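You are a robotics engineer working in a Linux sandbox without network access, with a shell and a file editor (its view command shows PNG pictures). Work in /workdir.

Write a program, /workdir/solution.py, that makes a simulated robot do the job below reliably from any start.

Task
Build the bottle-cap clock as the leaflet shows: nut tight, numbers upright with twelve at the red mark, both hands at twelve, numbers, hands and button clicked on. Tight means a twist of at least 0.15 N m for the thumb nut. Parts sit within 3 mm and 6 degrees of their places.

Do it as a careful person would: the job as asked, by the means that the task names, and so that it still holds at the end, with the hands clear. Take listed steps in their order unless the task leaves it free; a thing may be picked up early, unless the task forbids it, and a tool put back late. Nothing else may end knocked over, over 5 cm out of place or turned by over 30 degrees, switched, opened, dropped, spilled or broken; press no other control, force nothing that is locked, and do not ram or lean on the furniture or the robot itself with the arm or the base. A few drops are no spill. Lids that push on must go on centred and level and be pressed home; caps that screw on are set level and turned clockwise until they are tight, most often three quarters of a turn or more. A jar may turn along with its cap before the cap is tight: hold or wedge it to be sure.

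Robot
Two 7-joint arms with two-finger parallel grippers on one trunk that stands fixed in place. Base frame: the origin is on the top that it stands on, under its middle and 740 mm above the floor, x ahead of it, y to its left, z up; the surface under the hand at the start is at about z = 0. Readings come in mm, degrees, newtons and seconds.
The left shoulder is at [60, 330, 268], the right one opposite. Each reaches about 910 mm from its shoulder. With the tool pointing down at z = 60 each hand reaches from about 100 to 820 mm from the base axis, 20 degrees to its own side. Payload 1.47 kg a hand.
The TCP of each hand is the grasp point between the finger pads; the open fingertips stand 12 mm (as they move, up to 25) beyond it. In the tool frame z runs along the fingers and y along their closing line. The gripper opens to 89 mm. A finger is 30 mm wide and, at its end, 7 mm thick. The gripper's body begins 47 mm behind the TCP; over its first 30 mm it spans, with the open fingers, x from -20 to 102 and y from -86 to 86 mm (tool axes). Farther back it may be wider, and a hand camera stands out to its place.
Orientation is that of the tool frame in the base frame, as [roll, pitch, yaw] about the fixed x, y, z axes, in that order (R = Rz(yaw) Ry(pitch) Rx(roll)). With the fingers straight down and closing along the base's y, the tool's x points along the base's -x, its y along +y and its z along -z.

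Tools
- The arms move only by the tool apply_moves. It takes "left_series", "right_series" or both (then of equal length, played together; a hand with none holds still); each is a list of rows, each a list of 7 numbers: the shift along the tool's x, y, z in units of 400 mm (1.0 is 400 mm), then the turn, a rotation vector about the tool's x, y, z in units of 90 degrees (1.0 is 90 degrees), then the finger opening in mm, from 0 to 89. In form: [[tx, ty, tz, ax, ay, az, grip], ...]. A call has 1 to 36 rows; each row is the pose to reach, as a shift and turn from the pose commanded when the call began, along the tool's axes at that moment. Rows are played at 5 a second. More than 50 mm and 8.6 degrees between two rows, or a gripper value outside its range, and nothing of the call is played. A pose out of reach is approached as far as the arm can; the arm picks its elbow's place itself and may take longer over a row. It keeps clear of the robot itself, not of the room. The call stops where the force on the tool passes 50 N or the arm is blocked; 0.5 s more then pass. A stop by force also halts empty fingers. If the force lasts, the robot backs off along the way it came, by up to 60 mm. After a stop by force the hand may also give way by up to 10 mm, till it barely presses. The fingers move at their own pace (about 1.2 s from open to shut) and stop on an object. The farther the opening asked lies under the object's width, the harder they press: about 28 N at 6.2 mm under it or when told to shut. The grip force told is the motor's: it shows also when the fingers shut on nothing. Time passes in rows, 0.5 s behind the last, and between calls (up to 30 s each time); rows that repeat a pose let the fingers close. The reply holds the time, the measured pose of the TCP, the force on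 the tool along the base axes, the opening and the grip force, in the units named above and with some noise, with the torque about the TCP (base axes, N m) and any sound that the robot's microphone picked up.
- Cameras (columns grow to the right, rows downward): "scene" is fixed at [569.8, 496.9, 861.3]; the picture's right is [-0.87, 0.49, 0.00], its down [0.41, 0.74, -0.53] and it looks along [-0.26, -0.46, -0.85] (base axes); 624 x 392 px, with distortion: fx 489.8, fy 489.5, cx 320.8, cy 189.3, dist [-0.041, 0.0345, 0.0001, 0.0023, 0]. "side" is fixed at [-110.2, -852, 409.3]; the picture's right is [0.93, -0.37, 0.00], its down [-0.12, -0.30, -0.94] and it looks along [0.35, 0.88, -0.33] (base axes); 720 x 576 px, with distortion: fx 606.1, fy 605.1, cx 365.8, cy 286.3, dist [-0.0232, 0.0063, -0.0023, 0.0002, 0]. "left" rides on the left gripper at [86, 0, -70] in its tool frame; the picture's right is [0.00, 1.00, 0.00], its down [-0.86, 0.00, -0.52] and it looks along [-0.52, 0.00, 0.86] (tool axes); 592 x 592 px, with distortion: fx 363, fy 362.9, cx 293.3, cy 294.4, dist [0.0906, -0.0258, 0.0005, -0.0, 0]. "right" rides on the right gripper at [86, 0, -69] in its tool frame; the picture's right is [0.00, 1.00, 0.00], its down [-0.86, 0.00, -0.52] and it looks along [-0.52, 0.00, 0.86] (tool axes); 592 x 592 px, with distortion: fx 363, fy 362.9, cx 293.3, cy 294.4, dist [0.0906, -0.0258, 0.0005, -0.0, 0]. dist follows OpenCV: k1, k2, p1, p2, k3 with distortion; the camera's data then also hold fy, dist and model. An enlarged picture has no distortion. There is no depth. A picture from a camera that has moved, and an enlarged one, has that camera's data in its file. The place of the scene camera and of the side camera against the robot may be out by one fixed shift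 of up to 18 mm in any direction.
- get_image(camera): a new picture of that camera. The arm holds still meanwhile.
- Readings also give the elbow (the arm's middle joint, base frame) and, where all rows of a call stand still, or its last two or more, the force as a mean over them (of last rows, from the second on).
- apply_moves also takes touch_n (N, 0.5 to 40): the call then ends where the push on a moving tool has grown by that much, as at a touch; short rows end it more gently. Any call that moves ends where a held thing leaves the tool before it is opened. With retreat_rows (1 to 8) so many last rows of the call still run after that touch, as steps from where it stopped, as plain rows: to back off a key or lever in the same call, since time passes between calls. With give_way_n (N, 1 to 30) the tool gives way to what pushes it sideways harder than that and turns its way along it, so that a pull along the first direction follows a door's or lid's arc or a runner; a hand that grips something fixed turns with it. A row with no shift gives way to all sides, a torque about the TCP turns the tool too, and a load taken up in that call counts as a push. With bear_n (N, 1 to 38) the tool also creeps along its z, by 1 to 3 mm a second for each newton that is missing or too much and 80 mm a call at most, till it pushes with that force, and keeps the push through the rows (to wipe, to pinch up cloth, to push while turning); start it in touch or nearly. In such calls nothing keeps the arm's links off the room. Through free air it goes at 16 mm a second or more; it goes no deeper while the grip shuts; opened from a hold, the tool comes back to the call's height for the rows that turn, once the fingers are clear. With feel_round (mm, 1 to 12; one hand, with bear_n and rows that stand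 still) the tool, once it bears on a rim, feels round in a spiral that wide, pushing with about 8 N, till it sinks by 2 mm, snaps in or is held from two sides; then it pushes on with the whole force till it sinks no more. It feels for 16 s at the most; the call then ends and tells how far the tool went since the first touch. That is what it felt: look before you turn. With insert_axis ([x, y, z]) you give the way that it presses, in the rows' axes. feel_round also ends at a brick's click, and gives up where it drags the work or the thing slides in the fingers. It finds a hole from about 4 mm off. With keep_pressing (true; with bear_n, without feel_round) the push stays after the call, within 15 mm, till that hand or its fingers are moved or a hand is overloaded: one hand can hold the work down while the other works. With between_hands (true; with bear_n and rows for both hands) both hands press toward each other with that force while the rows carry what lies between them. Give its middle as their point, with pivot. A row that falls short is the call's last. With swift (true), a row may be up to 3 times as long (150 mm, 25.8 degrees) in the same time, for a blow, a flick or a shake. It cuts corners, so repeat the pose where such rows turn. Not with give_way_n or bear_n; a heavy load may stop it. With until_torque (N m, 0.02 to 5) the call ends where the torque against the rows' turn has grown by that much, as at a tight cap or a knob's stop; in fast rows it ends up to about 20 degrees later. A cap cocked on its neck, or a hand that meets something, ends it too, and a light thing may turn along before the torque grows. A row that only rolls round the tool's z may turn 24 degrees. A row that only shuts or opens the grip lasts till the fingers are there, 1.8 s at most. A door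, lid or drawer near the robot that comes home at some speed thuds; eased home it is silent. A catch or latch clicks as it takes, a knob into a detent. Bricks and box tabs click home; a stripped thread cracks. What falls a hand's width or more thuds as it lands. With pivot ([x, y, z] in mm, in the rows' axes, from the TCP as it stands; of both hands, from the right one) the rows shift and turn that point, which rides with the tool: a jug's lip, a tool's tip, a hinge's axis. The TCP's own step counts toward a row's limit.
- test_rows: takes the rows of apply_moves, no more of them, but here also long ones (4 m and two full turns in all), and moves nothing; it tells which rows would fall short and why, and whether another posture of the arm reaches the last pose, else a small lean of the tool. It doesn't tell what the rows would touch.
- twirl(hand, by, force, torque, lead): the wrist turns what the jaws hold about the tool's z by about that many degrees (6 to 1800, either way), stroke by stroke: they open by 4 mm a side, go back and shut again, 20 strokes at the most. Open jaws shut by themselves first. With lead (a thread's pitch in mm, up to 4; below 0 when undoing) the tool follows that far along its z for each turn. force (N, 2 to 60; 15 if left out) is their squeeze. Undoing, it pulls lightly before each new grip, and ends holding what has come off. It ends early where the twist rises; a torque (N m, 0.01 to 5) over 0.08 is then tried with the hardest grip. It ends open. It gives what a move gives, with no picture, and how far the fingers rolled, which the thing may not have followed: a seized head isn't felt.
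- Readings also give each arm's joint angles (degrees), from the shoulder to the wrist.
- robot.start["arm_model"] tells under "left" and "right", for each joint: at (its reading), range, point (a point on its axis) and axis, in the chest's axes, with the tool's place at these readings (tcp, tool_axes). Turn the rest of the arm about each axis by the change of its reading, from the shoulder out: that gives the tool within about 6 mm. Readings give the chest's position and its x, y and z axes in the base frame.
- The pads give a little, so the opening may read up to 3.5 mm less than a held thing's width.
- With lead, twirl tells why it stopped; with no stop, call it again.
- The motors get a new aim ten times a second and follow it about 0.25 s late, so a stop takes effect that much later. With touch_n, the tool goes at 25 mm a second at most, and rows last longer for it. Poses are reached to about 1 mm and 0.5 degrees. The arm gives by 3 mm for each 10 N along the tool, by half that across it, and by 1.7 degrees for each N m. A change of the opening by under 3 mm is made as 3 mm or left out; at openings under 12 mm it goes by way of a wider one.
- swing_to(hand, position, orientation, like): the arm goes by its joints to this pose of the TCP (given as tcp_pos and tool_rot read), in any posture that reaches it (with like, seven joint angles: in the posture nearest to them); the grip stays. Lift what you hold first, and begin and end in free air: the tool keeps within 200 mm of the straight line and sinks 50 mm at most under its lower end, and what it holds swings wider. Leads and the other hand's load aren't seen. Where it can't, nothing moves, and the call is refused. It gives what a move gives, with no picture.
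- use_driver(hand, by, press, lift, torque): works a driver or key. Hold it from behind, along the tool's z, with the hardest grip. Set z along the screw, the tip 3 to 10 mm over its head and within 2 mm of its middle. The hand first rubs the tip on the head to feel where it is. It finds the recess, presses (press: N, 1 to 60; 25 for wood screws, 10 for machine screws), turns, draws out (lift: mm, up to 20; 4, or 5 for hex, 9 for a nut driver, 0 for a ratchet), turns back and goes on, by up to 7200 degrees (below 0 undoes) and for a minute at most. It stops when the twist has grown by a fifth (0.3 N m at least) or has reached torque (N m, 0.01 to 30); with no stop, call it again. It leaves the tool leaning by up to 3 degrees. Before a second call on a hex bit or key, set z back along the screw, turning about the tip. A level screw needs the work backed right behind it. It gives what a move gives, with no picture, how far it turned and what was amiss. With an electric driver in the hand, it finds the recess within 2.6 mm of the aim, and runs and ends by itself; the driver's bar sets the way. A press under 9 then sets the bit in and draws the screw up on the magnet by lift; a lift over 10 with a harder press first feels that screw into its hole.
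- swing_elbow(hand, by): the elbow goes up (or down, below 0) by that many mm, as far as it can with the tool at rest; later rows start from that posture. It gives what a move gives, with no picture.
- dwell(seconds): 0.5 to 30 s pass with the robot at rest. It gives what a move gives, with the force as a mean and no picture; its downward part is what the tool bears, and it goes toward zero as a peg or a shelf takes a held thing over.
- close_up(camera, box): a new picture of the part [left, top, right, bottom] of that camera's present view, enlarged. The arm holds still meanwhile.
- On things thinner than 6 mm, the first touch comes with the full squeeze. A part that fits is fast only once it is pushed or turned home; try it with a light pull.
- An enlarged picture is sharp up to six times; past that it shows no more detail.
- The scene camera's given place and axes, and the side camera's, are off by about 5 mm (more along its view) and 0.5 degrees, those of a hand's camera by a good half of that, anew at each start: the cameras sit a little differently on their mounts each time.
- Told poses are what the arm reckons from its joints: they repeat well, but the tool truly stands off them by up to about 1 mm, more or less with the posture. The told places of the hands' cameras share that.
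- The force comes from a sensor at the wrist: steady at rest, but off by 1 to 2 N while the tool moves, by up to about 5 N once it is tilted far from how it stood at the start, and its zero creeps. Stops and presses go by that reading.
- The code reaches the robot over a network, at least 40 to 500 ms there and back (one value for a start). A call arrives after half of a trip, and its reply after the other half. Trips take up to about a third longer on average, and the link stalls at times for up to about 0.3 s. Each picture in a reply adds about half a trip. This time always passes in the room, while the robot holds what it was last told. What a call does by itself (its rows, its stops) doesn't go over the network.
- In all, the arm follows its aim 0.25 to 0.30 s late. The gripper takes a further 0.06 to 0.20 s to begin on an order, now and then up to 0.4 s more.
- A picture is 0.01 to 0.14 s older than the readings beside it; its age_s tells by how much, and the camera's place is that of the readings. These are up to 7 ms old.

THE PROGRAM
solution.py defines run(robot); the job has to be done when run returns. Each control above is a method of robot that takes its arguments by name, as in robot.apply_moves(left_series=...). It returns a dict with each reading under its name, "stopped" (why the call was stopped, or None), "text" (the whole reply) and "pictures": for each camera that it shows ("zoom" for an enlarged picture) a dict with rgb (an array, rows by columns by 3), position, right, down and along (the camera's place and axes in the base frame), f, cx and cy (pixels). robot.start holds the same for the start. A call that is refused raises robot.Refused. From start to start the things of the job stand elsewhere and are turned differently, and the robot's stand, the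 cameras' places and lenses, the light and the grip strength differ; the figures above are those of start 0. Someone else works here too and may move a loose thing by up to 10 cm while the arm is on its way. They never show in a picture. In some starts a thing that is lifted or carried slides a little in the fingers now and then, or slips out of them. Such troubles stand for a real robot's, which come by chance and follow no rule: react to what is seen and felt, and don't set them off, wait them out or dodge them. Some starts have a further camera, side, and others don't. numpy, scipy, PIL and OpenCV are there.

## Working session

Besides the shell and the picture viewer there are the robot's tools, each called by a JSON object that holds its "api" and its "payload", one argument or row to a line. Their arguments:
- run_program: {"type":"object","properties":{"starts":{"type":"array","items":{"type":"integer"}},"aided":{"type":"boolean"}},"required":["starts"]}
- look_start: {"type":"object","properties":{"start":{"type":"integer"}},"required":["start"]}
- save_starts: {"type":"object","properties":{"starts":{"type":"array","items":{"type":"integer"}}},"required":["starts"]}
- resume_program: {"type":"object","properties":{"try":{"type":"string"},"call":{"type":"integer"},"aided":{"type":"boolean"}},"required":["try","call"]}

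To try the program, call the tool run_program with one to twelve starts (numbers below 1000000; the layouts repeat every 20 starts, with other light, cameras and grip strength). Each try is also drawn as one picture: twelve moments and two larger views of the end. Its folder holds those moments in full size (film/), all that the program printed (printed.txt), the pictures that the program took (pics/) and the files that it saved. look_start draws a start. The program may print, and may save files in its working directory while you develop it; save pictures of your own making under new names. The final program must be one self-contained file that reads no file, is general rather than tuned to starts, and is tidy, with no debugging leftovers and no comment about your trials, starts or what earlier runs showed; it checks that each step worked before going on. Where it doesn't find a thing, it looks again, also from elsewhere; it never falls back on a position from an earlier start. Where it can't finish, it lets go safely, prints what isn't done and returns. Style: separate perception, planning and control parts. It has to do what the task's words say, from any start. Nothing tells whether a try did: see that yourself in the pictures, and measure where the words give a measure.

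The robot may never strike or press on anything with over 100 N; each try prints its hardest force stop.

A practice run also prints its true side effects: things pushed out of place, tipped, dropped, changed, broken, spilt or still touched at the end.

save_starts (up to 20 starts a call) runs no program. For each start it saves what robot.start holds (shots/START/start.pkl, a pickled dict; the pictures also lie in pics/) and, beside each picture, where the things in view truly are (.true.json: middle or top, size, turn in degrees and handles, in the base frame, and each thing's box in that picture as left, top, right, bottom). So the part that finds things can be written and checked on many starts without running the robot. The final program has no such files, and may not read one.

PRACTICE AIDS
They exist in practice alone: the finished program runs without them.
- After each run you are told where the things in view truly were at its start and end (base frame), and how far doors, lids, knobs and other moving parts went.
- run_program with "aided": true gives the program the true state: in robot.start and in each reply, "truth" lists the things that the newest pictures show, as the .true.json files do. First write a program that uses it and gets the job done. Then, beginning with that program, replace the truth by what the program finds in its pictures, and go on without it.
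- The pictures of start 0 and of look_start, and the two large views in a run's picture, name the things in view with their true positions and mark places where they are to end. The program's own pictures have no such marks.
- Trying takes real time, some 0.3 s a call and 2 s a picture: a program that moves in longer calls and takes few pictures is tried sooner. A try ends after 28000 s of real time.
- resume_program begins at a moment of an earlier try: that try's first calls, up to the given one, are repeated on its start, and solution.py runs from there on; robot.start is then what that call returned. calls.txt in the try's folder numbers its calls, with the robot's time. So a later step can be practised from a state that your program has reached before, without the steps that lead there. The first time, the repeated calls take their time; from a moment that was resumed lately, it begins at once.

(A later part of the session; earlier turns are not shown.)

```bash
cd /workdir && cat src/p5_control.py src/p6_looking.py
```

```text
# ---------------------------------------------------------------------------
# Control: one arm with its fingers and its camera
# ---------------------------------------------------------------------------

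STIFFNESS = 3.3  # N at most for each mm that the arm is told to go beyond a touch
THREAD_PITCH = 1.0


class Arm:
    def __init__(self, robot, side):
        self.robot, self.side = robot, side
        self.chain = Chain(robot.start, side)
        self.lens = Lens()
        self.load, self.clicked = None, False
        self.note(robot.start)
        self.reckon()
        self.opening = min(self.width, 89.0)
        self.camera = robot.start["pictures"][side]
        self.mount = inverse(self.tool) @ told_pose(self.camera)

    def note(self, reply):
        rotation = Rotation.from_euler("xyz", reply[f"{self.side}_tool_rot"], degrees=True)
        self.tool = frame(reply[f"{self.side}_tcp_pos"], rotation.as_matrix())
        self.angles = np.array(reply[f"{self.side}_joint angles"])
        self.force = np.array(reply[f"{self.side}_contact_force"])
        self.width = reply[f"{self.side}_gripper_width"]
        self.reply = reply
        self.listen(reply)

    def listen(self, reply):
        self.clicked |= bool(re.search(r"heard.*(snap|click)", reply["text"]))

    def reckon(self, aim=None):
        """Keeps track of the commanded pose, from which rows count; the tool strays about it a little."""
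        self.readings = 1 if aim is None else min(self.readings + 1, 6)
        self.aim = self.tool if aim is None else aim @ motion(six_of(inverse(aim) @ self.tool) / self.readings)

    def rows(self, poses):
        """The rows that lead through the poses; their turns run on past half a circle."""
        rows, before = [], np.zeros(3)
        for pose in poses:
            six = six_of(inverse(self.aim) @ pose)
            before = min((six[3:] - extra * unit(six[3:]) for extra in (0, 360)), key=lambda way: length(way - before))
            rows.append([*map(float, six[:3] / 400), *map(float, before / 90), self.opening])
        return {f"{self.side}_series": rows}

    def play(self, poses, pace=40.0, rest=0, **options):
        """Moves through the poses, pace mm a row at most; tells why it was stopped, if it was."""
        steps = subdivide([self.aim, *poses], pace)
        steps += steps[-1:] * rest
        while steps:
            count = 1
            while count < min(len(steps), 36) and gap_between(self.aim, steps[count])[1] < 165:
                count += 1
            start, end = self.aim, steps[count - 1]
            self.note(self.robot.apply_moves(**self.rows(steps[:count]), **options))
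            if self.reply["stopped"] and "touch_n" in options:
                way = unit(place_of(end) - place_of(start))
                self.aim = frame(place_of(start) + way * (way @ (place_of(self.tool) - place_of(start))), end[:3, :3])
            elif self.reply["stopped"] or "bear_n" in options or gap_between(self.tool, end)[0] > 2:
                self.reckon()
            elif gap_between(start, end)[0] > 10:
                self.reckon(end)
            else:
                self.aim = end
            if self.reply["stopped"]:
                return self.reply["stopped"]
            steps = steps[count:]
        return None

    def rehearse(self, poses):
        """What the robot says of a way through the poses, without moving."""
        reply = self.robot.test_rows(**self.rows(poses[::math.ceil(len(poses) / 30)] + poses[-1:]))
        self.listen(reply)
        return reply["text"]

    def follow(self, way, pace=40.0):
        """Moves along a way that should be free; tells whether the arm got to its end."""
        stopped = self.play(way, pace, rest=1)
        if stopped:
            raise Trouble(f"the {self.side} arm was {stopped.split(';')[0]}")
        return gap_between(self.tool, way[-1])[0] < 4

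    def move(self, pose, pace=40.0):
        if not self.follow([pose], pace):
            raise Trouble(f"the {self.side} arm fell short of its goal")

    def feel_to(self, pose, push=3.0, pace=3.0):
        """Moves gently toward a pose until something pushes back; tells how many mm are left."""
        way = unit(place_of(pose) - place_of(self.aim))
        self.play([pose], pace, touch_n=push)
        return float(way @ (place_of(pose) - place_of(self.tool)))

    def press(self, force):
        """From a touch, pushes down harder and harder until it clicks or has this force, and eases off again."""
        touch, unloaded = self.aim, self.force[2]
        for _ in range(6):
            missing = force - (self.force[2] - unloaded)
            if self.clicked or missing < 2:
                break
            self.bear(shift(z=-min(missing, 15) / STIFFNESS - 0.5) @ self.aim, 1.0)
        self.bear(shift(z=-0.5) @ touch, 3.0)

    def bear(self, pose, pace):
        """Commands a pose against something that holds the tool back."""
        self.note(self.robot.apply_moves(**self.rows(subdivide([self.aim, pose], pace) + [pose] * 2)))
        self.aim = pose
        if self.reply["stopped"]:
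            self.reckon()
            raise Trouble(f"a press was stopped: {self.reply['stopped']}")

    def screw(self, by, torque):
        """Turns what stands between the jaws, following its thread; tells whether it became tight."""
        self.note(self.robot.twirl(hand=self.side, by=by, force=15, torque=torque, lead=math.copysign(THREAD_PITCH, by)))
        self.opening = self.width
        tight = "rose to the torque" in (self.reply["stopped"] or "")
        self.reckon()
        return tight

    def way_to(self, goal, obstacles=()):
        """A clear way to the goal that the arm can follow, or None."""
        opening = round(self.width if self.load else max(self.width, self.opening))
        cloud = finger_cloud(opening) + body_cloud(opening)
        if self.load:
            cloud += part_cloud(self.load.part).moved(self.load.hold)
        ways = routes(self.chain, self.aim, self.angles, goal, cloud, obstacles, low=bool(self.load) and self.load.part is not DIAL)
        for way in itertools.islice(ways, 6):
            verdict = self.rehearse(way)
            if "fall short" not in verdict:
                return way
            if "no clear posture reaches the last pose" in verdict:
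                break
        return None

    def reach_any(self, goals, obstacles):
        """Goes to the first of the goals that the arm can get to; tells whether there was one."""
        ways = (self.way_to(goal, obstacles) for goal in goals)
        return any(way and self.follow(way) for way in ways)

    def travel(self, goal, obstacles):
        if not self.reach_any([goal, goal], obstacles):
            raise Trouble(f"the {self.side} arm found no clear way")

    def swing(self, goal):
        """Goes by the joints, through free air, and ends with the elbow up."""
        angles = self.chain.solve(goal)
        if angles is None:
            raise Trouble(f"a pose is out of the {self.side} arm's reach")
        orientation = Rotation.from_matrix(goal[:3, :3]).as_euler("xyz", degrees=True)
        self.note(self.robot.swing_to(hand=self.side, position=place_of(goal).tolist(),
                                      orientation=orientation.tolist(), like=angles.tolist()))
        self.wait()
        self.reckon()

    def is_holding(self):
        return -4 < self.width - self.load.width < 2

    def wait(self, seconds=0.5):
        self.note(self.robot.dwell(seconds=seconds))

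    def set_fingers(self, opening):
        self.opening = float(np.clip(opening, 0, 89))
        self.play([self.aim], rest=1)

    def look(self, point=None, size=None):
        """A view of a field size mm wide around a point, or of all that the camera sees."""
        rows, columns = self.camera["rgb"].shape[:2]
        window = [0, 0, columns, rows]
        if point is not None:
            seen = carry(inverse(self.tool @ self.mount @ self.lens.offset), point)
            flat = seen[:2] / max(seen[2], 1.0)
            flat *= 1 + self.camera["dist"][0] * min(flat @ flat, 1.0)
            half = np.clip(self.camera["f"] * size / 2 / max(seen[2], 1.0), columns / 12, min(rows, columns) / 2)
            middle = np.clip(flat * self.camera["f"] + (self.camera["cx"], self.camera["cy"]),
                             half, (columns - half, rows - half))
            window = [*(middle - half), *(middle + half)]
        reply = self.robot.close_up(camera=self.side, box=[float(edge) for edge in window])
        self.listen(reply)
        return View(reply["pictures"]["zoom"], self.lens, self.tool, finger_solids(self.width))


@dataclass
class Load:
    """A part in the fingers, its width there, its pose in the tool's frame, and where it came from."""
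    part: Part
    width: float
    hold: np.ndarray
    source: np.ndarray


def subdivide(poses, pace, sweep=8.0):
    """The poses after the first, with steps between them of at most pace mm and sweep degrees."""
    steps = []
    for before, after in zip(poses, poses[1:]):
        six = six_of(inverse(before) @ after)
        count = max(1, math.ceil(max(length(six[:3]) / pace, length(six[3:]) / sweep)))
        steps += [before @ motion(six * k / count) for k in range(1, count + 1)]
    return steps


# ---------------------------------------------------------------------------
# Control: two arms that take turns, and looking for things with them
# ---------------------------------------------------------------------------

# Rounds of views from high above: the arm, and its camera's x and y.
SURVEYS = ((("left", 300, 370), ("left", 300, 30), ("right", 300, -400)),
           (("right", 370, -520), ("right", 380, -200), ("left", 380, 120), ("left", 350, 420)))
SURVEY_HEIGHT, WIDE_HEIGHT, CLOSE_HEIGHT = 520.0, 290.0, 75.0
LOOSE_PARTS = (WASHER, NUT, HOUR_HAND, MINUTE_HAND, BUTTON)


class Crew:
    """Both arms; one works at a time while the other keeps out of its way."""

    def __init__(self, robot):
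        self.arms = {side: Arm(robot, side) for side in ("left", "right")}
        self.bench = Bench([arm.chain for arm in self.arms.values()])
        self.arm = self.arms["left"]
        self.calibrated_on = {}
        self.overviews = []
        self.last_seen = {}

    @property
    def chains(self):
        return [self.arm.chain] + [arm.chain for arm in self.arms.values() if arm is not self.arm]

    @property
    def clicked(self):
        """Whether a click was heard since this was last unset."""
        return any(arm.clicked for arm in self.arms.values())

    @clicked.setter
    def clicked(self, value):
        for arm in self.arms.values():
            arm.clicked = value

    def use(self, chain):
        for arm in self.arms.values():
            if arm.chain is chain:
                self.arm = arm
            else:
                self.park(arm)

    def use_for(self, *points):
        """Sets to work the arm that reaches the points best, with its camera calibrated."""
        def effort(chain):
            tools = [pointing_down(point, bearing(point - chain.foot)) for point in points]
            return sum(strain(chain, tool) for tool in tools) + 0.6 * (chain is not self.arm.chain)

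        self.use(min(self.chains, key=effort))
        self.calibrate()

    def park(self, arm):
        goal = parking_pose(arm.chain, self.bench)
        if gap_between(arm.tool, goal)[0] > 30:
            self.rise(arm)
            arm.swing(goal)

    def rise(self, arm):
        """Lifts the tool into free air."""
        azimuth, radius, z, *_, roll = arm.chain.polar(arm.tool, arm.angles)
        stands = (azimuth, np.clip(radius, 270, 430)), (np.clip(azimuth, -45, 45), 300), (0, 350)
        goals = [arm.chain.from_polar((*stand, 260, 0, 0, roll)) for stand in stands]
        if z < 220 and not arm.reach_any(goals, self.obstacles()):
            raise Trouble(f"the {arm.side} arm found no clear way up")

    def freshen(self):
        """Brings the arm back into its usual posture, elbow up."""
        self.rise(self.arm)
        azimuth, radius, z, *_ = self.arm.chain.polar(self.arm.tool)
        self.arm.swing(self.arm.chain.from_polar((azimuth, np.clip(radius, 270, 400), max(z, 280), 0, 0, 0)))

    def obstacles(self):
        return self.bench.obstacles()

    def visit(self, point, height, rolls):
        """Takes the camera to a vantage near each roll in turn, beginning at the nearer end."""
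        arm, obstacles = self.arm, self.obstacles()
        arm.opening = max(arm.opening, 89.0 if height > 150 else 60.0)
        now = arm.chain.polar(arm.tool, arm.angles)[5]
        visited = []
        for roll in sorted(rolls, reverse=abs(max(rolls) - now) < abs(min(rolls) - now)):
            if arm.reach_any(itertools.islice(vantages(arm, point, height, roll, visited, obstacles), 8), obstacles):
                visited.append(arm.tool)
                yield arm

    def look_from(self, point, height, rolls, size=None):
        """Views of a point from as many sides as there are rolls, or from two at least."""
        views = [arm.look(point if size else None, size) for arm in self.visit(point, height, rolls)]
        if len(views) < min(len(rolls), 2):
            raise Trouble(f"the {self.arm.side} arm has no vantage of {np.round(point)}")
        return views

    def go_look(self, point, height, roll=0):
        """Takes the camera to one vantage of a point."""
        if not any(self.visit(point, height, (roll,))):
            raise Trouble(f"the {self.arm.side} arm has no vantage of {np.round(point)}")

    def survey(self, stands):
        """Views of the whole table from high above."""
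        views = []
        for side, x, y in stands:
            self.use(self.arms[side].chain)
            self.rise(self.arm)
            self.arm.swing(overhead_pose(self.arm, (x, y, SURVEY_HEIGHT)))
            self.arm.set_fingers(89)
            if not self.arm.lens.cast.any():
                self.arm.lens.learn_cast(self.arm.look())
            views.append(self.arm.look())
        return views

    def get_bearings(self):
        """Finds the large things, the papers and the movement."""
        bench, views = self.bench, []
        for stands in SURVEYS:
            views += self.survey(stands)
            for thing in (CRADLE, DIAL, TRAY, STRIP):
                taken = [bench.solids(other)[0] for other in bench.poses]
                pose = bench.poses.get(thing, find_large(views, thing, RISER_TOP * (thing is DIAL), taken))
                if pose is not None:
                    bench.poses[thing] = pose
            missing = [thing.name for thing in (CRADLE, DIAL, TRAY, STRIP) if thing not in bench.poses]
            if not missing:
                break
        else:
            raise Trouble(f"not found: {', '.join(missing)}")
        bench.poses[DIAL] = facing_right_way(views, DIAL, bench.poses[DIAL])
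        bench.stands = [RISER.moved(shift(z=-RISER_TOP) @ bench.poses[DIAL])]
        self.add_overviews(views)

    def add_overviews(self, views):
        """Learns from wide views where the papers stand and where the table is bare."""
        self.overviews += views
        self.bench.papers = find_papers(self.overviews, self.bench.stands[:1] + self.bench.solids(DIAL)[:1])
        grid = map_grid((150, 560))
        roomy = bare_table(self.overviews, grid) > 45
        self.bench.bare_spots = list(grid[::5, ::5][roomy[::5, ::5]])

    def calibrate(self):
        """Measures how the working arm's camera sits, on the cradle or on the board once that lies there."""
        arm, bench = self.arm, self.bench
        thing = DIAL if DIAL in bench.fitted else CRADLE
        if self.calibrated_on.get(arm.side) is thing:
            return
        guess = level(bench.poses[thing])
        guess[2, 3] = CRADLE_SEAT * (thing is DIAL)
        point = carry(guess, thing.middle)
        views = [view for height, rolls in ((215, (0,)), (100, (-120, -40, 40, 120)))
                 for view in self.look_from(point, height, rolls, 1.15 * thing.size)]
        others = [solid for part in bench.fitted if part is not thing for solid in bench.solids(part)]
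        own_poses = [find_near(view, thing, guess) for view in views]
        pose = calibrate(views, thing.shape, guess, own_poses, others)
        pose = facing_right_way(views, thing, pose)
        if agreement(views, thing.shape, pose, None, others) < 0.45:
            raise Trouble(f"the {arm.side} camera does not show the {thing.name} as expected")
        if thing is DIAL:
            bench.move_board(pose)
        else:
            bench.poses[thing] = pose
        self.calibrated_on[arm.side] = thing

    def see(self, part, guess, spread, reach, others=None):
        """The part's pose near the guess, from where the camera stands; None if it isn't there."""
        point = carry(guess, part.middle)
        view = self.arm.look(point, 1.15 * part.size + 16)
        if others is None:
            others = self.bench.near(point, part)
        pose, shown = refine([view], part, guess, spread, reach, others)
        return pose if shown > WELL_SEEN else None

    def see_on_shaft(self, hand):
        """The pose of a hand on the shaft, from where the camera stands; None if it isn't there."""
        seat = self.bench.seat(hand)
        view = self.arm.look(place_of(seat), 2 * hand.size)
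        pose, shown = hand_on_shaft(view, hand, seat, self.bench.near(place_of(seat), hand))
        return pose if shown > FULLY_SEEN else None

    def check_base(self):
        """Measures anew the cradle, or the board once that lies on it, from where the camera stands."""
        arm, bench = self.arm, self.bench
        thing = DIAL if DIAL in bench.fitted else CRADLE
        others = [solid for part in bench.fitted if part is not thing for solid in bench.solids(part)]
        if arm.load:
            others += [solid.moved(arm.tool @ arm.load.hold) for solid in arm.load.part.shape.solids]
        view = arm.look(carry(bench.poses[thing], thing.middle), 1.05 * thing.size)
        pose = fit([view], thing.shape, bench.poses[thing], (2, 2, 0.5, 0.1, 0.1, 0.7), (3, 2, 1.4, 1, 0.6), None, others)
        if agreement([view], thing.shape, pose, None, others) < 0.4:
            raise Trouble(f"the {thing.name} does not show where it was")
        if thing is DIAL:
            bench.move_board(pose)
        else:
            bench.poses[thing] = pose

    def measure_shaft(self):
        """Measures where the movement's shaft stands."""
        bench = self.bench
        views = self.look_from(carry(bench.poses[MOVEMENT], (0, 0, 42)), 65, (-45, 45), 60)
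        self.check_base()
        others = [solid for part in bench.fitted if part is not MOVEMENT for solid in bench.solids(part)]
        pose = fit(views, SHAFT, bench.poses[MOVEMENT], (2, 2, 0.5, 0, 0, 0), (2, 1.5, 1, 0.6, 0.4, 0.3), None, others)
        if agreement(views, SHAFT, pose, None, others) < 0.35:
            raise Trouble("the shaft does not show in the middle of the board")
        bench.poses[MOVEMENT] = pose

    def wide_views(self, point):
        """One wide view around a point, if an arm gets there."""
        self.use_for(point)
        return [arm.look() for arm in self.visit(point, WIDE_HEIGHT, (0,))]

    def take_stock(self):
        """Finds the loose parts about the strip and reads the caps on the tray."""
        bench = self.bench
        views = self.wide_views(place_of(bench.poses[STRIP]) + (30, 0, 0))
        for view in views:
            bench.poses[STRIP] = level(find_near(view, STRIP, bench.poses[STRIP], held=True))
        self.add_overviews(views)
        self.read_caps()
        for part in LOOSE_PARTS:
            self.find_in(views, part)
        if WASHER in bench.poses:
            x, y, z = place_of(bench.poses[WASHER])
            bench.stands += [turned_body([(radius, 0), (radius, max(z + top, 1))], 12, (x, y))
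                             for radius, top in ((8.5, -1), (3.5, 7))]

    def read_caps(self):
        bench = self.bench
        point = carry(bench.poses[TRAY], (0, 0, 25))
        self.use_for(point)
        for arm in self.visit(point, 210, (-90, 90)):
            view = arm.look(point, 280)
            bench.poses[TRAY] = level(find_near(view, TRAY, bench.poses[TRAY], held=True))
            unread = [cap for cap in CAPS if cap not in bench.poses]
            bench.poses.update(read_tray(view, bench.poses[TRAY], unread))
            if all(cap in bench.poses for cap in CAPS):
                break
        bench.stands += [turned_body([(12, 0), (12, 28)], 12, carry(bench.poses[TRAY], place)[:2]) for place in TRAY_PLACES]

    def find_in(self, views, part):
        """Takes a close look at what the wide views show of the part's paint; tells whether that was the part."""
        if part is DIAL:
            return self.find_board(views)
        blobs = [blob for view in views for blob in blobs_of(view, part, self.bench.lookalikes(part), 12)]
        tried = []
        for blob in sorted(blobs, key=lambda blob: -blob.merit):
            point = self.on_surface(blob.view, blob.middle, part)
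            if blob.merit > 0.1 and len(tried) < 3 and all(length(point - other) > 25 for other in tried):
                tried.append(point)
                if self.locate(part, point):
                    return True
        return False

    def on_surface(self, view, pixel, part):
        """The point just above whatever lies under a pixel."""
        points = np.array([view.at_height(pixel, z) for z in range(70, 0, -2)])
        gaps = np.min([solid.distance(points) for solid in self.bench.obstacles(part)], axis=0)
        return points[np.argmax((gaps < 4) | (points[:, 2] < 5))]

    def locate(self, part, point):
        """Measures from three sides how a part lies near the point; tells whether it is there.

        The nut looks the same from both ends; its top is taken to be where it was last.
        """
        self.use_for(point, place_of(self.bench.poses[CRADLE]))
        known, blobs = self.bench.lookalikes(part), []
        for count, arm in enumerate(self.visit(point, CLOSE_HEIGHT + part.size / 2, (-90, 0, 90))):
            view = arm.look(point, 1.3 * part.size + 40)
            found = blobs_of(view, part, known, point[2])
            if found:
                blobs.append(min(found, key=lambda blob: length(blob.middle - view.project(point)) / view.scale(point)
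                                 + 30 * (1 - blob.merit)))
            elif count > len(blobs):
                break
        blobs.sort(key=lambda blob: -blob.merit)
        poses = (pose_from_blobs(blobs[:count], part, self.bench.near(point - 5 * UP, part))
                 for count in range(len(blobs), 1, -1))
        pose = next((pose for pose in poses if pose is not None), None)
        if pose is None:
            return False
        top = self.last_seen[part][:3, 2] if part is NUT and part in self.last_seen else UP
        if part in (WASHER, NUT) and pose[:3, 2] @ top < 0:
            pose = part.turned_over(pose)
        if tilt_of(pose) < 4:
            pose = refine([blob.view for blob in blobs], part, level(pose), (1, 1, 1, 0, 0, 2), 1)[0]
        self.bench.poses[part] = pose
        return True

    def find_board(self, views):
        guess = find_large(views, DIAL, RISER_TOP)
        if guess is None:
            return False
        point = carry(guess, DIAL.middle)
        self.use_for(point, place_of(self.bench.poses[CRADLE]))
        views = self.look_from(point, 210, (-60, 60), 330)
        pose = fit(views, DIAL.shape, find_near(views[-1], DIAL, guess), (5, 5, 15, 5, 5, 3), (6, 4, 3, 2, 1.4, 1, 0.6))
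        if agreement(views, DIAL.shape, pose) < WELL_SEEN:
            return False
        self.bench.poses[DIAL] = facing_right_way(views, DIAL, level(pose) if tilt_of(pose) < 1 else pose)
        return True

    def forget(self, part, pose):
        """Notes that a part has to be looked for, and where to begin."""
        self.bench.poses.pop(part, None)
        self.last_seen[part] = pose

    def search(self, part):
        """Looks for a part where it was last seen, then where it may have got to, then everywhere."""
        bench = self.bench
        bench.poses.pop(part, None)
        if part not in self.last_seen and self.find_in(self.overviews, part):
            return
        for pose in [self.last_seen.get(part)] + [bench.poses[thing] for thing in (CRADLE, STRIP, TRAY)]:
            if pose is not None and self.find_in(self.wide_views(place_of(pose) * (1, 1, 0)), part):
                return
        for stands in SURVEYS:
            if self.find_in(self.survey(stands), part):
                return
        raise Missing(f"the {part.name} is nowhere to be seen")
```

```bash
cd /workdir && cat src/p7_handling.py src/p8_job.py
```

```text
# ---------------------------------------------------------------------------
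# Control: taking a part up, carrying it and putting it down
# ---------------------------------------------------------------------------

SQUEEZE, STRADDLE, LIFT = 8.0, 9.5, 14.0
TOUCH, CLICK_FORCE = 3.5, 32.0
NUDGES = [np.zeros(3)] * 2 + [radius * heading(angle) for radius, first in ((0.7, 0), (1.5, 45))
                              for angle in range(first, 360, 90)]


def way_out(tool):
    """The direction nearest to up in which open fingers pass by what is between them."""
    return unit(UP - tool[:3, 1] * tool[2, 1])


class Handler(Crew):
    def __init__(self, robot):
        super().__init__(robot)
        self.setbacks = 0

    def plan(self, part, targets, most_effort):
        """The best plan that an arm can follow, or None; its arm is set to work.

        For every second setback of the present step one plan is passed over.
        """
        source = shift(z=part.graze) @ self.bench.poses[part]
        refused, chosen = [], []
        for plan in plan_moves(self.chains, part, source, targets, self.bench.obstacles(part), most_effort):
            ends = source @ plan.grasp, plan.target @ plan.grasp
            if all(chain is not plan.chain or wrists_apart(end, tool) for chain, tool in refused for end in ends):
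                self.use(plan.chain)
                out_of_reach = [(plan.chain, end) for end in ends if self.arm.way_to(shift(z=HOVER) @ end) is None]
                refused += out_of_reach
                chosen += [] if out_of_reach else [plan]
                if len(chosen) > self.setbacks // 2 or len(refused) > 10:
                    break
        if not chosen:
            return None
        self.use(chosen[-1].chain)
        self.calibrate()
        return chosen[-1]

    def take(self, part, plan):
        """Goes over the part, makes sure that it is still there, grips it and lifts it."""
        arm, bench = self.arm, self.bench
        source = bench.poses[part]
        out = way_out(source @ plan.grasp)
        arm.opening = plan.grip.width + plan.room
        arm.travel(frame(out * (2 * HOVER if part is DIAL else HOVER)) @ source @ plan.grasp, self.obstacles())
        spread = (2, 2, 0.3, 0, 0, 3) if tilt_of(source) < 1 else (1, 1, 1, 1, 1, 1)
        seen = self.see(part, source, spread, 3)
        if seen is None:
            self.forget(part, source)
            raise Trouble(f"the {part.name} is no longer where it was")
        grasp = seen @ plan.grasp
        bench.poses[part] = seen
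        arm.move(frame(out * min(plan.grip.band[1] + 8, 20)) @ grasp)
        blocked = arm.feel_to(grasp, TOUCH, pace=1.5 if part.graze else 3) > 1.5 + part.graze
        self.forget(part, seen)
        if blocked:
            raise Trouble(f"the fingers met something on their way to the {part.name}")
        arm.load, self.clicked = Load(part, plan.grip.width, inverse(arm.tool) @ seen, seen), False
        arm.set_fingers(plan.grip.width - SQUEEZE)
        self.check_grip()
        arm.move(frame(out * LIFT) @ arm.aim, pace=8)

    def check_grip(self):
        arm = self.arm
        part = arm.load.part
        self.last_seen[part] = arm.tool @ arm.load.hold
        if not arm.is_holding():
            arm.load = None
            raise Trouble(f"the {part.name} is not in the fingers; they read {arm.width} mm")

    def check_load(self):
        """Measures how the part sits in the fingers."""
        arm, load = self.arm, self.arm.load
        self.check_grip()
        guess = arm.tool @ load.hold
        view = arm.look(carry(guess, load.part.middle), 1.15 * load.part.size + 16)
        pose, shown = pose_in_fingers(view, load.part, guess, carry(arm.tool, (0, 0, fingertip(arm.width) - 3)))
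        if shown < WELL_SEEN:
            raise Trouble(f"the {load.part.name} does not sit in the fingers as it was taken")
        load.hold = inverse(arm.tool) @ pose

    def bring(self, pose):
        """Carries the load to this pose of its own."""
        self.arm.travel(pose @ inverse(self.arm.load.hold), self.obstacles())
        self.check_load()

    def release(self):
        """Opens the fingers a little; the part is taken to stay where it is."""
        arm, load = self.arm, self.arm.load
        self.bench.poses[load.part] = arm.tool @ load.hold
        arm.load = None
        arm.set_fingers(max(load.width, arm.width) + RELEASE_ROOM)

    def withdraw(self, by=HOVER):
        self.arm.move(frame(way_out(self.arm.aim) * by) @ self.arm.aim, pace=15)

    def set_down(self, pose):
        """From above, lowers the load to a pose or until it touches, and leaves it there."""
        arm, part = self.arm, self.arm.load.part
        arm.feel_to(pose @ inverse(arm.load.hold), TOUCH)
        self.release()
        self.forget(part, pose)
        self.withdraw()

    def put_aside(self, part, point):
        """Sets a part down on the bare table near a point, more upright than it lay if need be."""
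        bench = self.bench
        spots = bench.free_spots(part, point)
        plans = (self.plan(part, resting_targets(part, spots, *way), 5)
                 for way in ways_to_rest(part, tilt_of(bench.poses[part])))
        plan = next(filter(None, plans), None)
        if not plan:
            self.forget(part, bench.poses[part])
            raise Trouble(f"no grasp of the {part.name} is clear")
        self.take(part, plan)
        self.bring(shift(z=20) @ plan.target)
        self.set_down(plan.target)
        if not self.locate(part, carry(plan.target, part.middle)):
            self.search(part)

    def insert(self, part, spin):
        """Lowers the load into its seat, turned by spin; where it catches, tries again a little aside."""
        arm, seat = self.arm, SEATS[part]
        self.bring(shift(z=seat.mouth + 4 + part.size / 8) @ self.bench.seat(part) @ spin)
        if part is not DIAL:
            self.check_base()
        for nudge in NUDGES:
            goal = frame(nudge) @ self.bench.seat(part) @ spin @ inverse(arm.load.hold)
            arm.move(shift(z=seat.mouth + 2) @ goal, pace=5)
            arm.feel_to(shift(z=seat.drop - 0.5) @ goal, seat.push, pace=1.5)
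            self.check_grip()
            if arm.tool[2, 3] - goal[2, 3] < seat.slack:
                return
            arm.move(shift(z=seat.mouth + 4) @ goal, pace=5)
            self.check_load()
        raise Trouble(f"the {part.name} catches above its seat")

    def upright_grasp(self, part, pose):
        """The tool's pose, straight down and turned as little as may be, for a part in its seat.

        On a cap the fingers close toward the shaft, where there are no neighbours.
        """
        seat = self.bench.seat(part)
        step = 180 if part.period == 360 else part.period
        yaw = yaw_of(seat) + bearing(peg_place(part.number)) + 90 if part.number else yaw_of(pose @ part.grips[0].holds[0])
        yaw += step * round(wrap(yaw_of(self.arm.aim) - yaw) / step)
        return pointing_down((*seat[:2, 3], pose[2, 3] + (0 if part.number else 1.5) + fingertip(part.width)), yaw)

    def reach_round(self, part, pose):
        """Puts the open fingers on both sides of a part in its seat."""
        arm, grasp = self.arm, self.upright_grasp(part, pose)
        arm.opening = part.width + GRASP_ROOM
        distance, angle = gap_between(arm.aim, grasp)
        if distance > 4 or angle > 10:
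            self.come_over(shift(z=15) @ grasp)
        if arm.feel_to(grasp, TOUCH) > 2:
            raise Trouble(f"the fingers met something beside the {part.name}")

    def come_over(self, tool):
        """Goes to a pose over the board; from near by it only rises first."""
        arm = self.arm
        if length(place_of(arm.aim) - place_of(tool)) > 60 or gap_between(arm.aim, tool)[1] > 45:
            arm.travel(tool, self.obstacles())
        else:
            self.withdraw(max(tool[2, 3] - arm.aim[2, 3], 0))
            arm.move(tool, pace=15)

    def touch_top(self, part):
        """Brings the fingertips down on the top of a part in its seat.

        On a hand they stand on both sides of the shaft, and leave the blade in view.
        """
        arm, bench = self.arm, self.bench
        opening, yaw = (STRADDLE, yaw_of(bench.poses[part])) if part in HANDS else (0, yaw_of(arm.aim))
        tool = pointing_down(place_of(bench.seat(part)) + UP * (part.corners[:, 2].max() + fingertip(opening)), yaw)
        self.come_over(shift(z=7) @ tool)
        arm.set_fingers(opening)
        if arm.feel_to(shift(z=-1) @ tool, TOUCH, pace=1.5) > 5:
            raise Trouble(f"the {part.name} stands too high to be pressed home")

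    def press_home(self, part):
        """From a touch, presses on the top of a part and lifts the fingers off it."""
        arm = self.arm
        arm.press(CLICK_FORCE)
        self.withdraw(4)
        arm.set_fingers(part.width + GRASP_ROOM)
        self.withdraw(4)

    def let_go(self):
        """Frees the working arm: puts its load back where it came from and rises."""
        arm = self.arm
        arm.wait()
        arm.reckon()
        if arm.load and not arm.is_holding():
            self.forget(arm.load.part, arm.tool @ arm.load.hold)
            arm.load = None
        if arm.load and self.clicked:
            self.release()
        if arm.load:
            source = arm.load.source
            self.withdraw(max(0, 100 - arm.aim[2, 3]))
            arm.travel(shift(z=HOVER) @ source @ inverse(arm.load.hold), self.obstacles())
            self.set_down(source)
        elif arm.aim[2, 3] < 130:
            arm.set_fingers(arm.width + RELEASE_ROOM)
            self.withdraw(50)
        self.freshen()


# ---------------------------------------------------------------------------
# The job: the steps of the leaflet
# ---------------------------------------------------------------------------

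LEAFLET = [MOVEMENT, DIAL, WASHER, NUT, *CAPS, HOUR_HAND, MINUTE_HAND, BUTTON]
NUT_TORQUE = 0.25
TRIES = 8


class Builder(Handler):
    def __init__(self, robot):
        super().__init__(robot)
        self.shaft_seen_by = None

    def steps(self):
        yield self.get_bearings
        for part in LEAFLET:
            if part is WASHER:
                yield self.take_stock
            yield functools.partial(self.fit, part)
        yield self.look_over

    def carry_out(self, step):
        """Does a step; after a setback the arm lets go and begins the step anew."""
        self.clicked = False
        for self.setbacks in range(TRIES):
            try:
                if self.setbacks:
                    self.let_go()
                return step()
            except Missing:
                raise
            except (Trouble, self.arm.robot.Refused) as trouble:
                print(f"Setback: {trouble}.")
        raise Trouble(f"a step failed {TRIES} times")

    def fit(self, part):
        """Gets a part from wherever it is into its seat and makes it fast."""
        bench = self.bench
        if part not in bench.poses or (part is DIAL and part not in self.last_seen):
            self.search(part)
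            self.last_seen[part] = bench.poses[part]
        if not self.sits(part):
            self.insert(part, self.fetch(part))
            if part is NUT and (inverse(bench.seat(NUT)) @ self.arm.tool @ self.arm.load.hold)[2, 3] < 2.5:
                self.reject_nut()
            if part is BUTTON:
                self.arm.press(12)
            self.release()
        if part is NUT:
            self.tighten()
        elif part in (*CAPS, *HANDS, BUTTON):
            self.click(part)
        self.confirm(part)
        bench.fitted.append(part)
        if part in (MOVEMENT, DIAL, NUT):
            self.shaft_seen_by = None

    def offset(self, part):
        """How far a part is from its seat: aside, above, tilted and turned."""
        pose = inverse(self.bench.seat(part)) @ self.bench.poses[part]
        return length(pose[:2, 3]), pose[2, 3], tilt_of(pose), wrap(yaw_of(pose), part.period)

    def sits(self, part):
        """Whether the part lies in its seat, if not yet fast."""
        aside, above, tilt, turned = self.offset(part)
        most_turn = 4 if part in (MOVEMENT, DIAL) else 20 if part in CAPS else 180
        return aside < 2.5 and -2.5 < above < SEATS[part].slack + 1.5 and tilt < 12 and abs(turned) <= most_turn

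    def fetch(self, part):
        """Takes the part so that it can go into its seat, and tells by what it is to be turned there.

        A part that lies awry, or out of reach of such a grasp, is first set down on the bare table.
        """
        bench = self.bench
        for _ in range(6):
            source, seat = bench.poses[part], bench.seat(part)
            upright = tilt_of(source) < 5 or part is WASHER
            plan = upright and self.plan(part, fixed_targets(part, seat), 3.5)
            if plan:
                if part not in (MOVEMENT, *CAPS) and self.shaft_seen_by is not self.arm:
                    self.measure_shaft()
                    self.shaft_seen_by = self.arm
                self.take(part, plan)
                return turn(z=yaw_of(inverse(seat) @ plan.target))
            self.put_aside(part, place_of((source + seat) / 2 if upright else source))
        raise Trouble(f"the {part.name} does not come to lie upright")

    def see_seated(self, part, spread):
        """Measures a part in its seat from where the camera stands; None if it doesn't show."""
        bench = self.bench
        pose = self.see_on_shaft(part) if part in HANDS else self.see(part, bench.poses[part], spread, 3)
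        if pose is not None:
            bench.poses[part] = pose
        return pose

    def inspect(self, part, spread):
        """Measures a part in its seat from where the camera stands, or else from other sides."""
        guess = self.bench.poses[part]
        near = length(place_of(self.arm.tool) - place_of(guess)) < 130 + part.size / 2
        if near and self.see_seated(part, spread) is not None:
            return
        self.withdraw(25 * near)
        for _ in self.visit(carry(guess, part.middle), CLOSE_HEIGHT + part.size / 2, (-60, 60)):
            if self.see_seated(part, spread) is not None:
                return
        self.forget(part, guess)
        raise Trouble(f"the {part.name} does not show in its seat")

    def over_seat(self, part, height):
        """The part's pose, set level and centred at a height over its seat."""
        return shift(z=height) @ self.bench.seat(part) @ turn(z=self.offset(part)[3])

    def tighten(self):
        """Screws the nut down until the wrist feels that it is tight."""
        arm, bench = self.arm, self.bench
        idle = 0
        for _ in range(8):
            height = self.offset(NUT)[1]
            self.reach_round(NUT, self.over_seat(NUT, max(height, 0)))
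            idle += height < 1.5
            if idle > 2:
                self.take_nut_off()
            start = arm.tool[2, 3]
            tight = arm.screw(1800, NUT_TORQUE)
            bench.poses[NUT] = self.over_seat(NUT, max(height + arm.tool[2, 3] - start, 0))
            if tight:
                self.withdraw()
                self.freshen()
                return
            self.inspect(NUT, (0.3, 0.3, 3, 1, 1, 10))
        raise Trouble("the nut does not become tight")

    def take_nut_off(self):
        """Grips a nut that spins freely on the washer, so that it is set aside and then turned over."""
        arm, bench = self.arm, self.bench
        pose = bench.poses.pop(NUT)
        spot = bench.free_spots(NUT, place_of(pose), 1)[0]
        arm.load = Load(NUT, NUT.width, inverse(arm.tool) @ pose, frame(spot, pose[:3, :3]))
        arm.set_fingers(NUT.width - SQUEEZE)
        self.reject_nut()

    def reject_nut(self):
        """The thread only bites with the nut the right way up."""
        load = self.arm.load
        load.hold, load.source = NUT.turned_over(load.hold), NUT.turned_over(load.source)
        raise Trouble("the nut does not catch the thread this way up")

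    def aim(self, part):
        """Brings a part in its seat down to its catch; a cap is also twisted until its number stands upright."""
        arm, bench = self.arm, self.bench
        for _ in range(5):
            self.inspect(part, (0.7, 0.7, 3, 4, 4, 6))
            if not self.sits(part):
                raise Trouble(f"the {part.name} does not sit in its place")
            _, above, _, turned = self.offset(part)
            if self.clicked or (above < 3.5 and (abs(turned) < 2.5 or part in HANDS)):
                return
            pose = self.over_seat(part, above)
            self.reach_round(part, pose)
            grasp = inverse(pose) @ arm.aim
            arm.set_fingers(part.width - SQUEEZE)
            arm.move(pose @ turn(z=-turned) @ grasp, pace=2)
            arm.feel_to(bench.seat(part) @ grasp, TOUCH, pace=1.5)
            bench.poses[part] = arm.tool @ inverse(grasp)
            arm.set_fingers(part.width + GRASP_ROOM)
        raise Trouble(f"the {part.name} does not settle in its seat")

    def set_to_twelve(self, hand):
        """Turns a hand with the fingertips that rest on it; left loose, it would swing off again."""
        arm, seat = self.arm, self.bench.seat(hand)
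        arm.move(shift(z=-1.5) @ arm.aim)
        for _ in range(6):
            if self.see_seated(hand, None) is None:
                raise Trouble(f"the {hand.name} does not show under the fingers")
            turned = self.offset(hand)[3]
            if abs(turned) < 1.2 or self.clicked:
                return
            arm.move(seat @ turn(z=-turned) @ inverse(seat) @ arm.aim)
        raise Trouble(f"the {hand.name} does not follow the fingers")

    def click(self, part):
        """Makes sure that a part points the right way and presses it home, unless it has clicked already."""
        if part is not BUTTON:
            self.aim(part)
        if not self.clicked:
            self.touch_top(part)
            if part in HANDS:
                self.set_to_twelve(part)
            self.press_home(part)
        if not self.clicked:
            raise Trouble(f"the {part.name} does not click")

    def confirm(self, part):
        """Checks by a picture that the part is where it belongs."""
        arm, bench = self.arm, self.bench
        if arm.aim[2, 3] < 150:
            self.withdraw(max(SEATS[part].mouth, 20) if part is not DIAL else 70)
        if part in (MOVEMENT, DIAL, *CAPS):
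            self.inspect(part, (1.5, 1.5, 1, 1, 1, 3))
        else:
            self.go_look(place_of(bench.poses[part]), CLOSE_HEIGHT)
            self.check_base()
            bench.poses[part] = self.over_seat(part, 0)
            self.inspect(part, (0.3, 0.3, 3, 2, 2, 10))
        aside, above, tilt, turned = self.offset(part)
        if aside > 3 or abs(above) > 2 or tilt > 6 or (abs(turned) > 5.5 and part.period == 360):
            raise Trouble(f"the {part.name} is {aside:.1f} mm aside, {above:.1f} mm high and turned by {turned:.0f} degrees")

    def look_over(self):
        """Checks in one last view that all the parts are still in place."""
        bench = self.bench
        self.go_look(carry(bench.poses[DIAL], DIAL.middle), 130)
        self.check_base()
        view = self.arm.look(carry(bench.poses[DIAL], DIAL.middle), 220)
        for part in (*CAPS, *HANDS, BUTTON):
            if refine([view], part, bench.poses[part], (1, 1, 0.3, 0, 0, 2), 1, bench.obstacles(part))[1] < 0.3:
                print(f"The {part.name} does not show clearly in the last view.")

    def stand_clear(self):
        for arm in self.arms.values():
            self.park(arm)


def run(robot):
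    builder = Builder(robot)
    try:
        for step in builder.steps():
            builder.carry_out(step)
        closing = [builder.stand_clear]
    except Trouble as trouble:
        print(f"Giving up: {trouble}.")
        closing = [builder.let_go, builder.stand_clear]
    for action in closing:
        try:
            action()
        except (Trouble, robot.Refused) as trouble:
            print(f"While clearing the hands: {trouble}.")
    undone = [part.name for part in LEAFLET if part not in builder.bench.fitted]
    print(f"Not fitted: {', '.join(undone)}." if undone else "The clock is built.")
```

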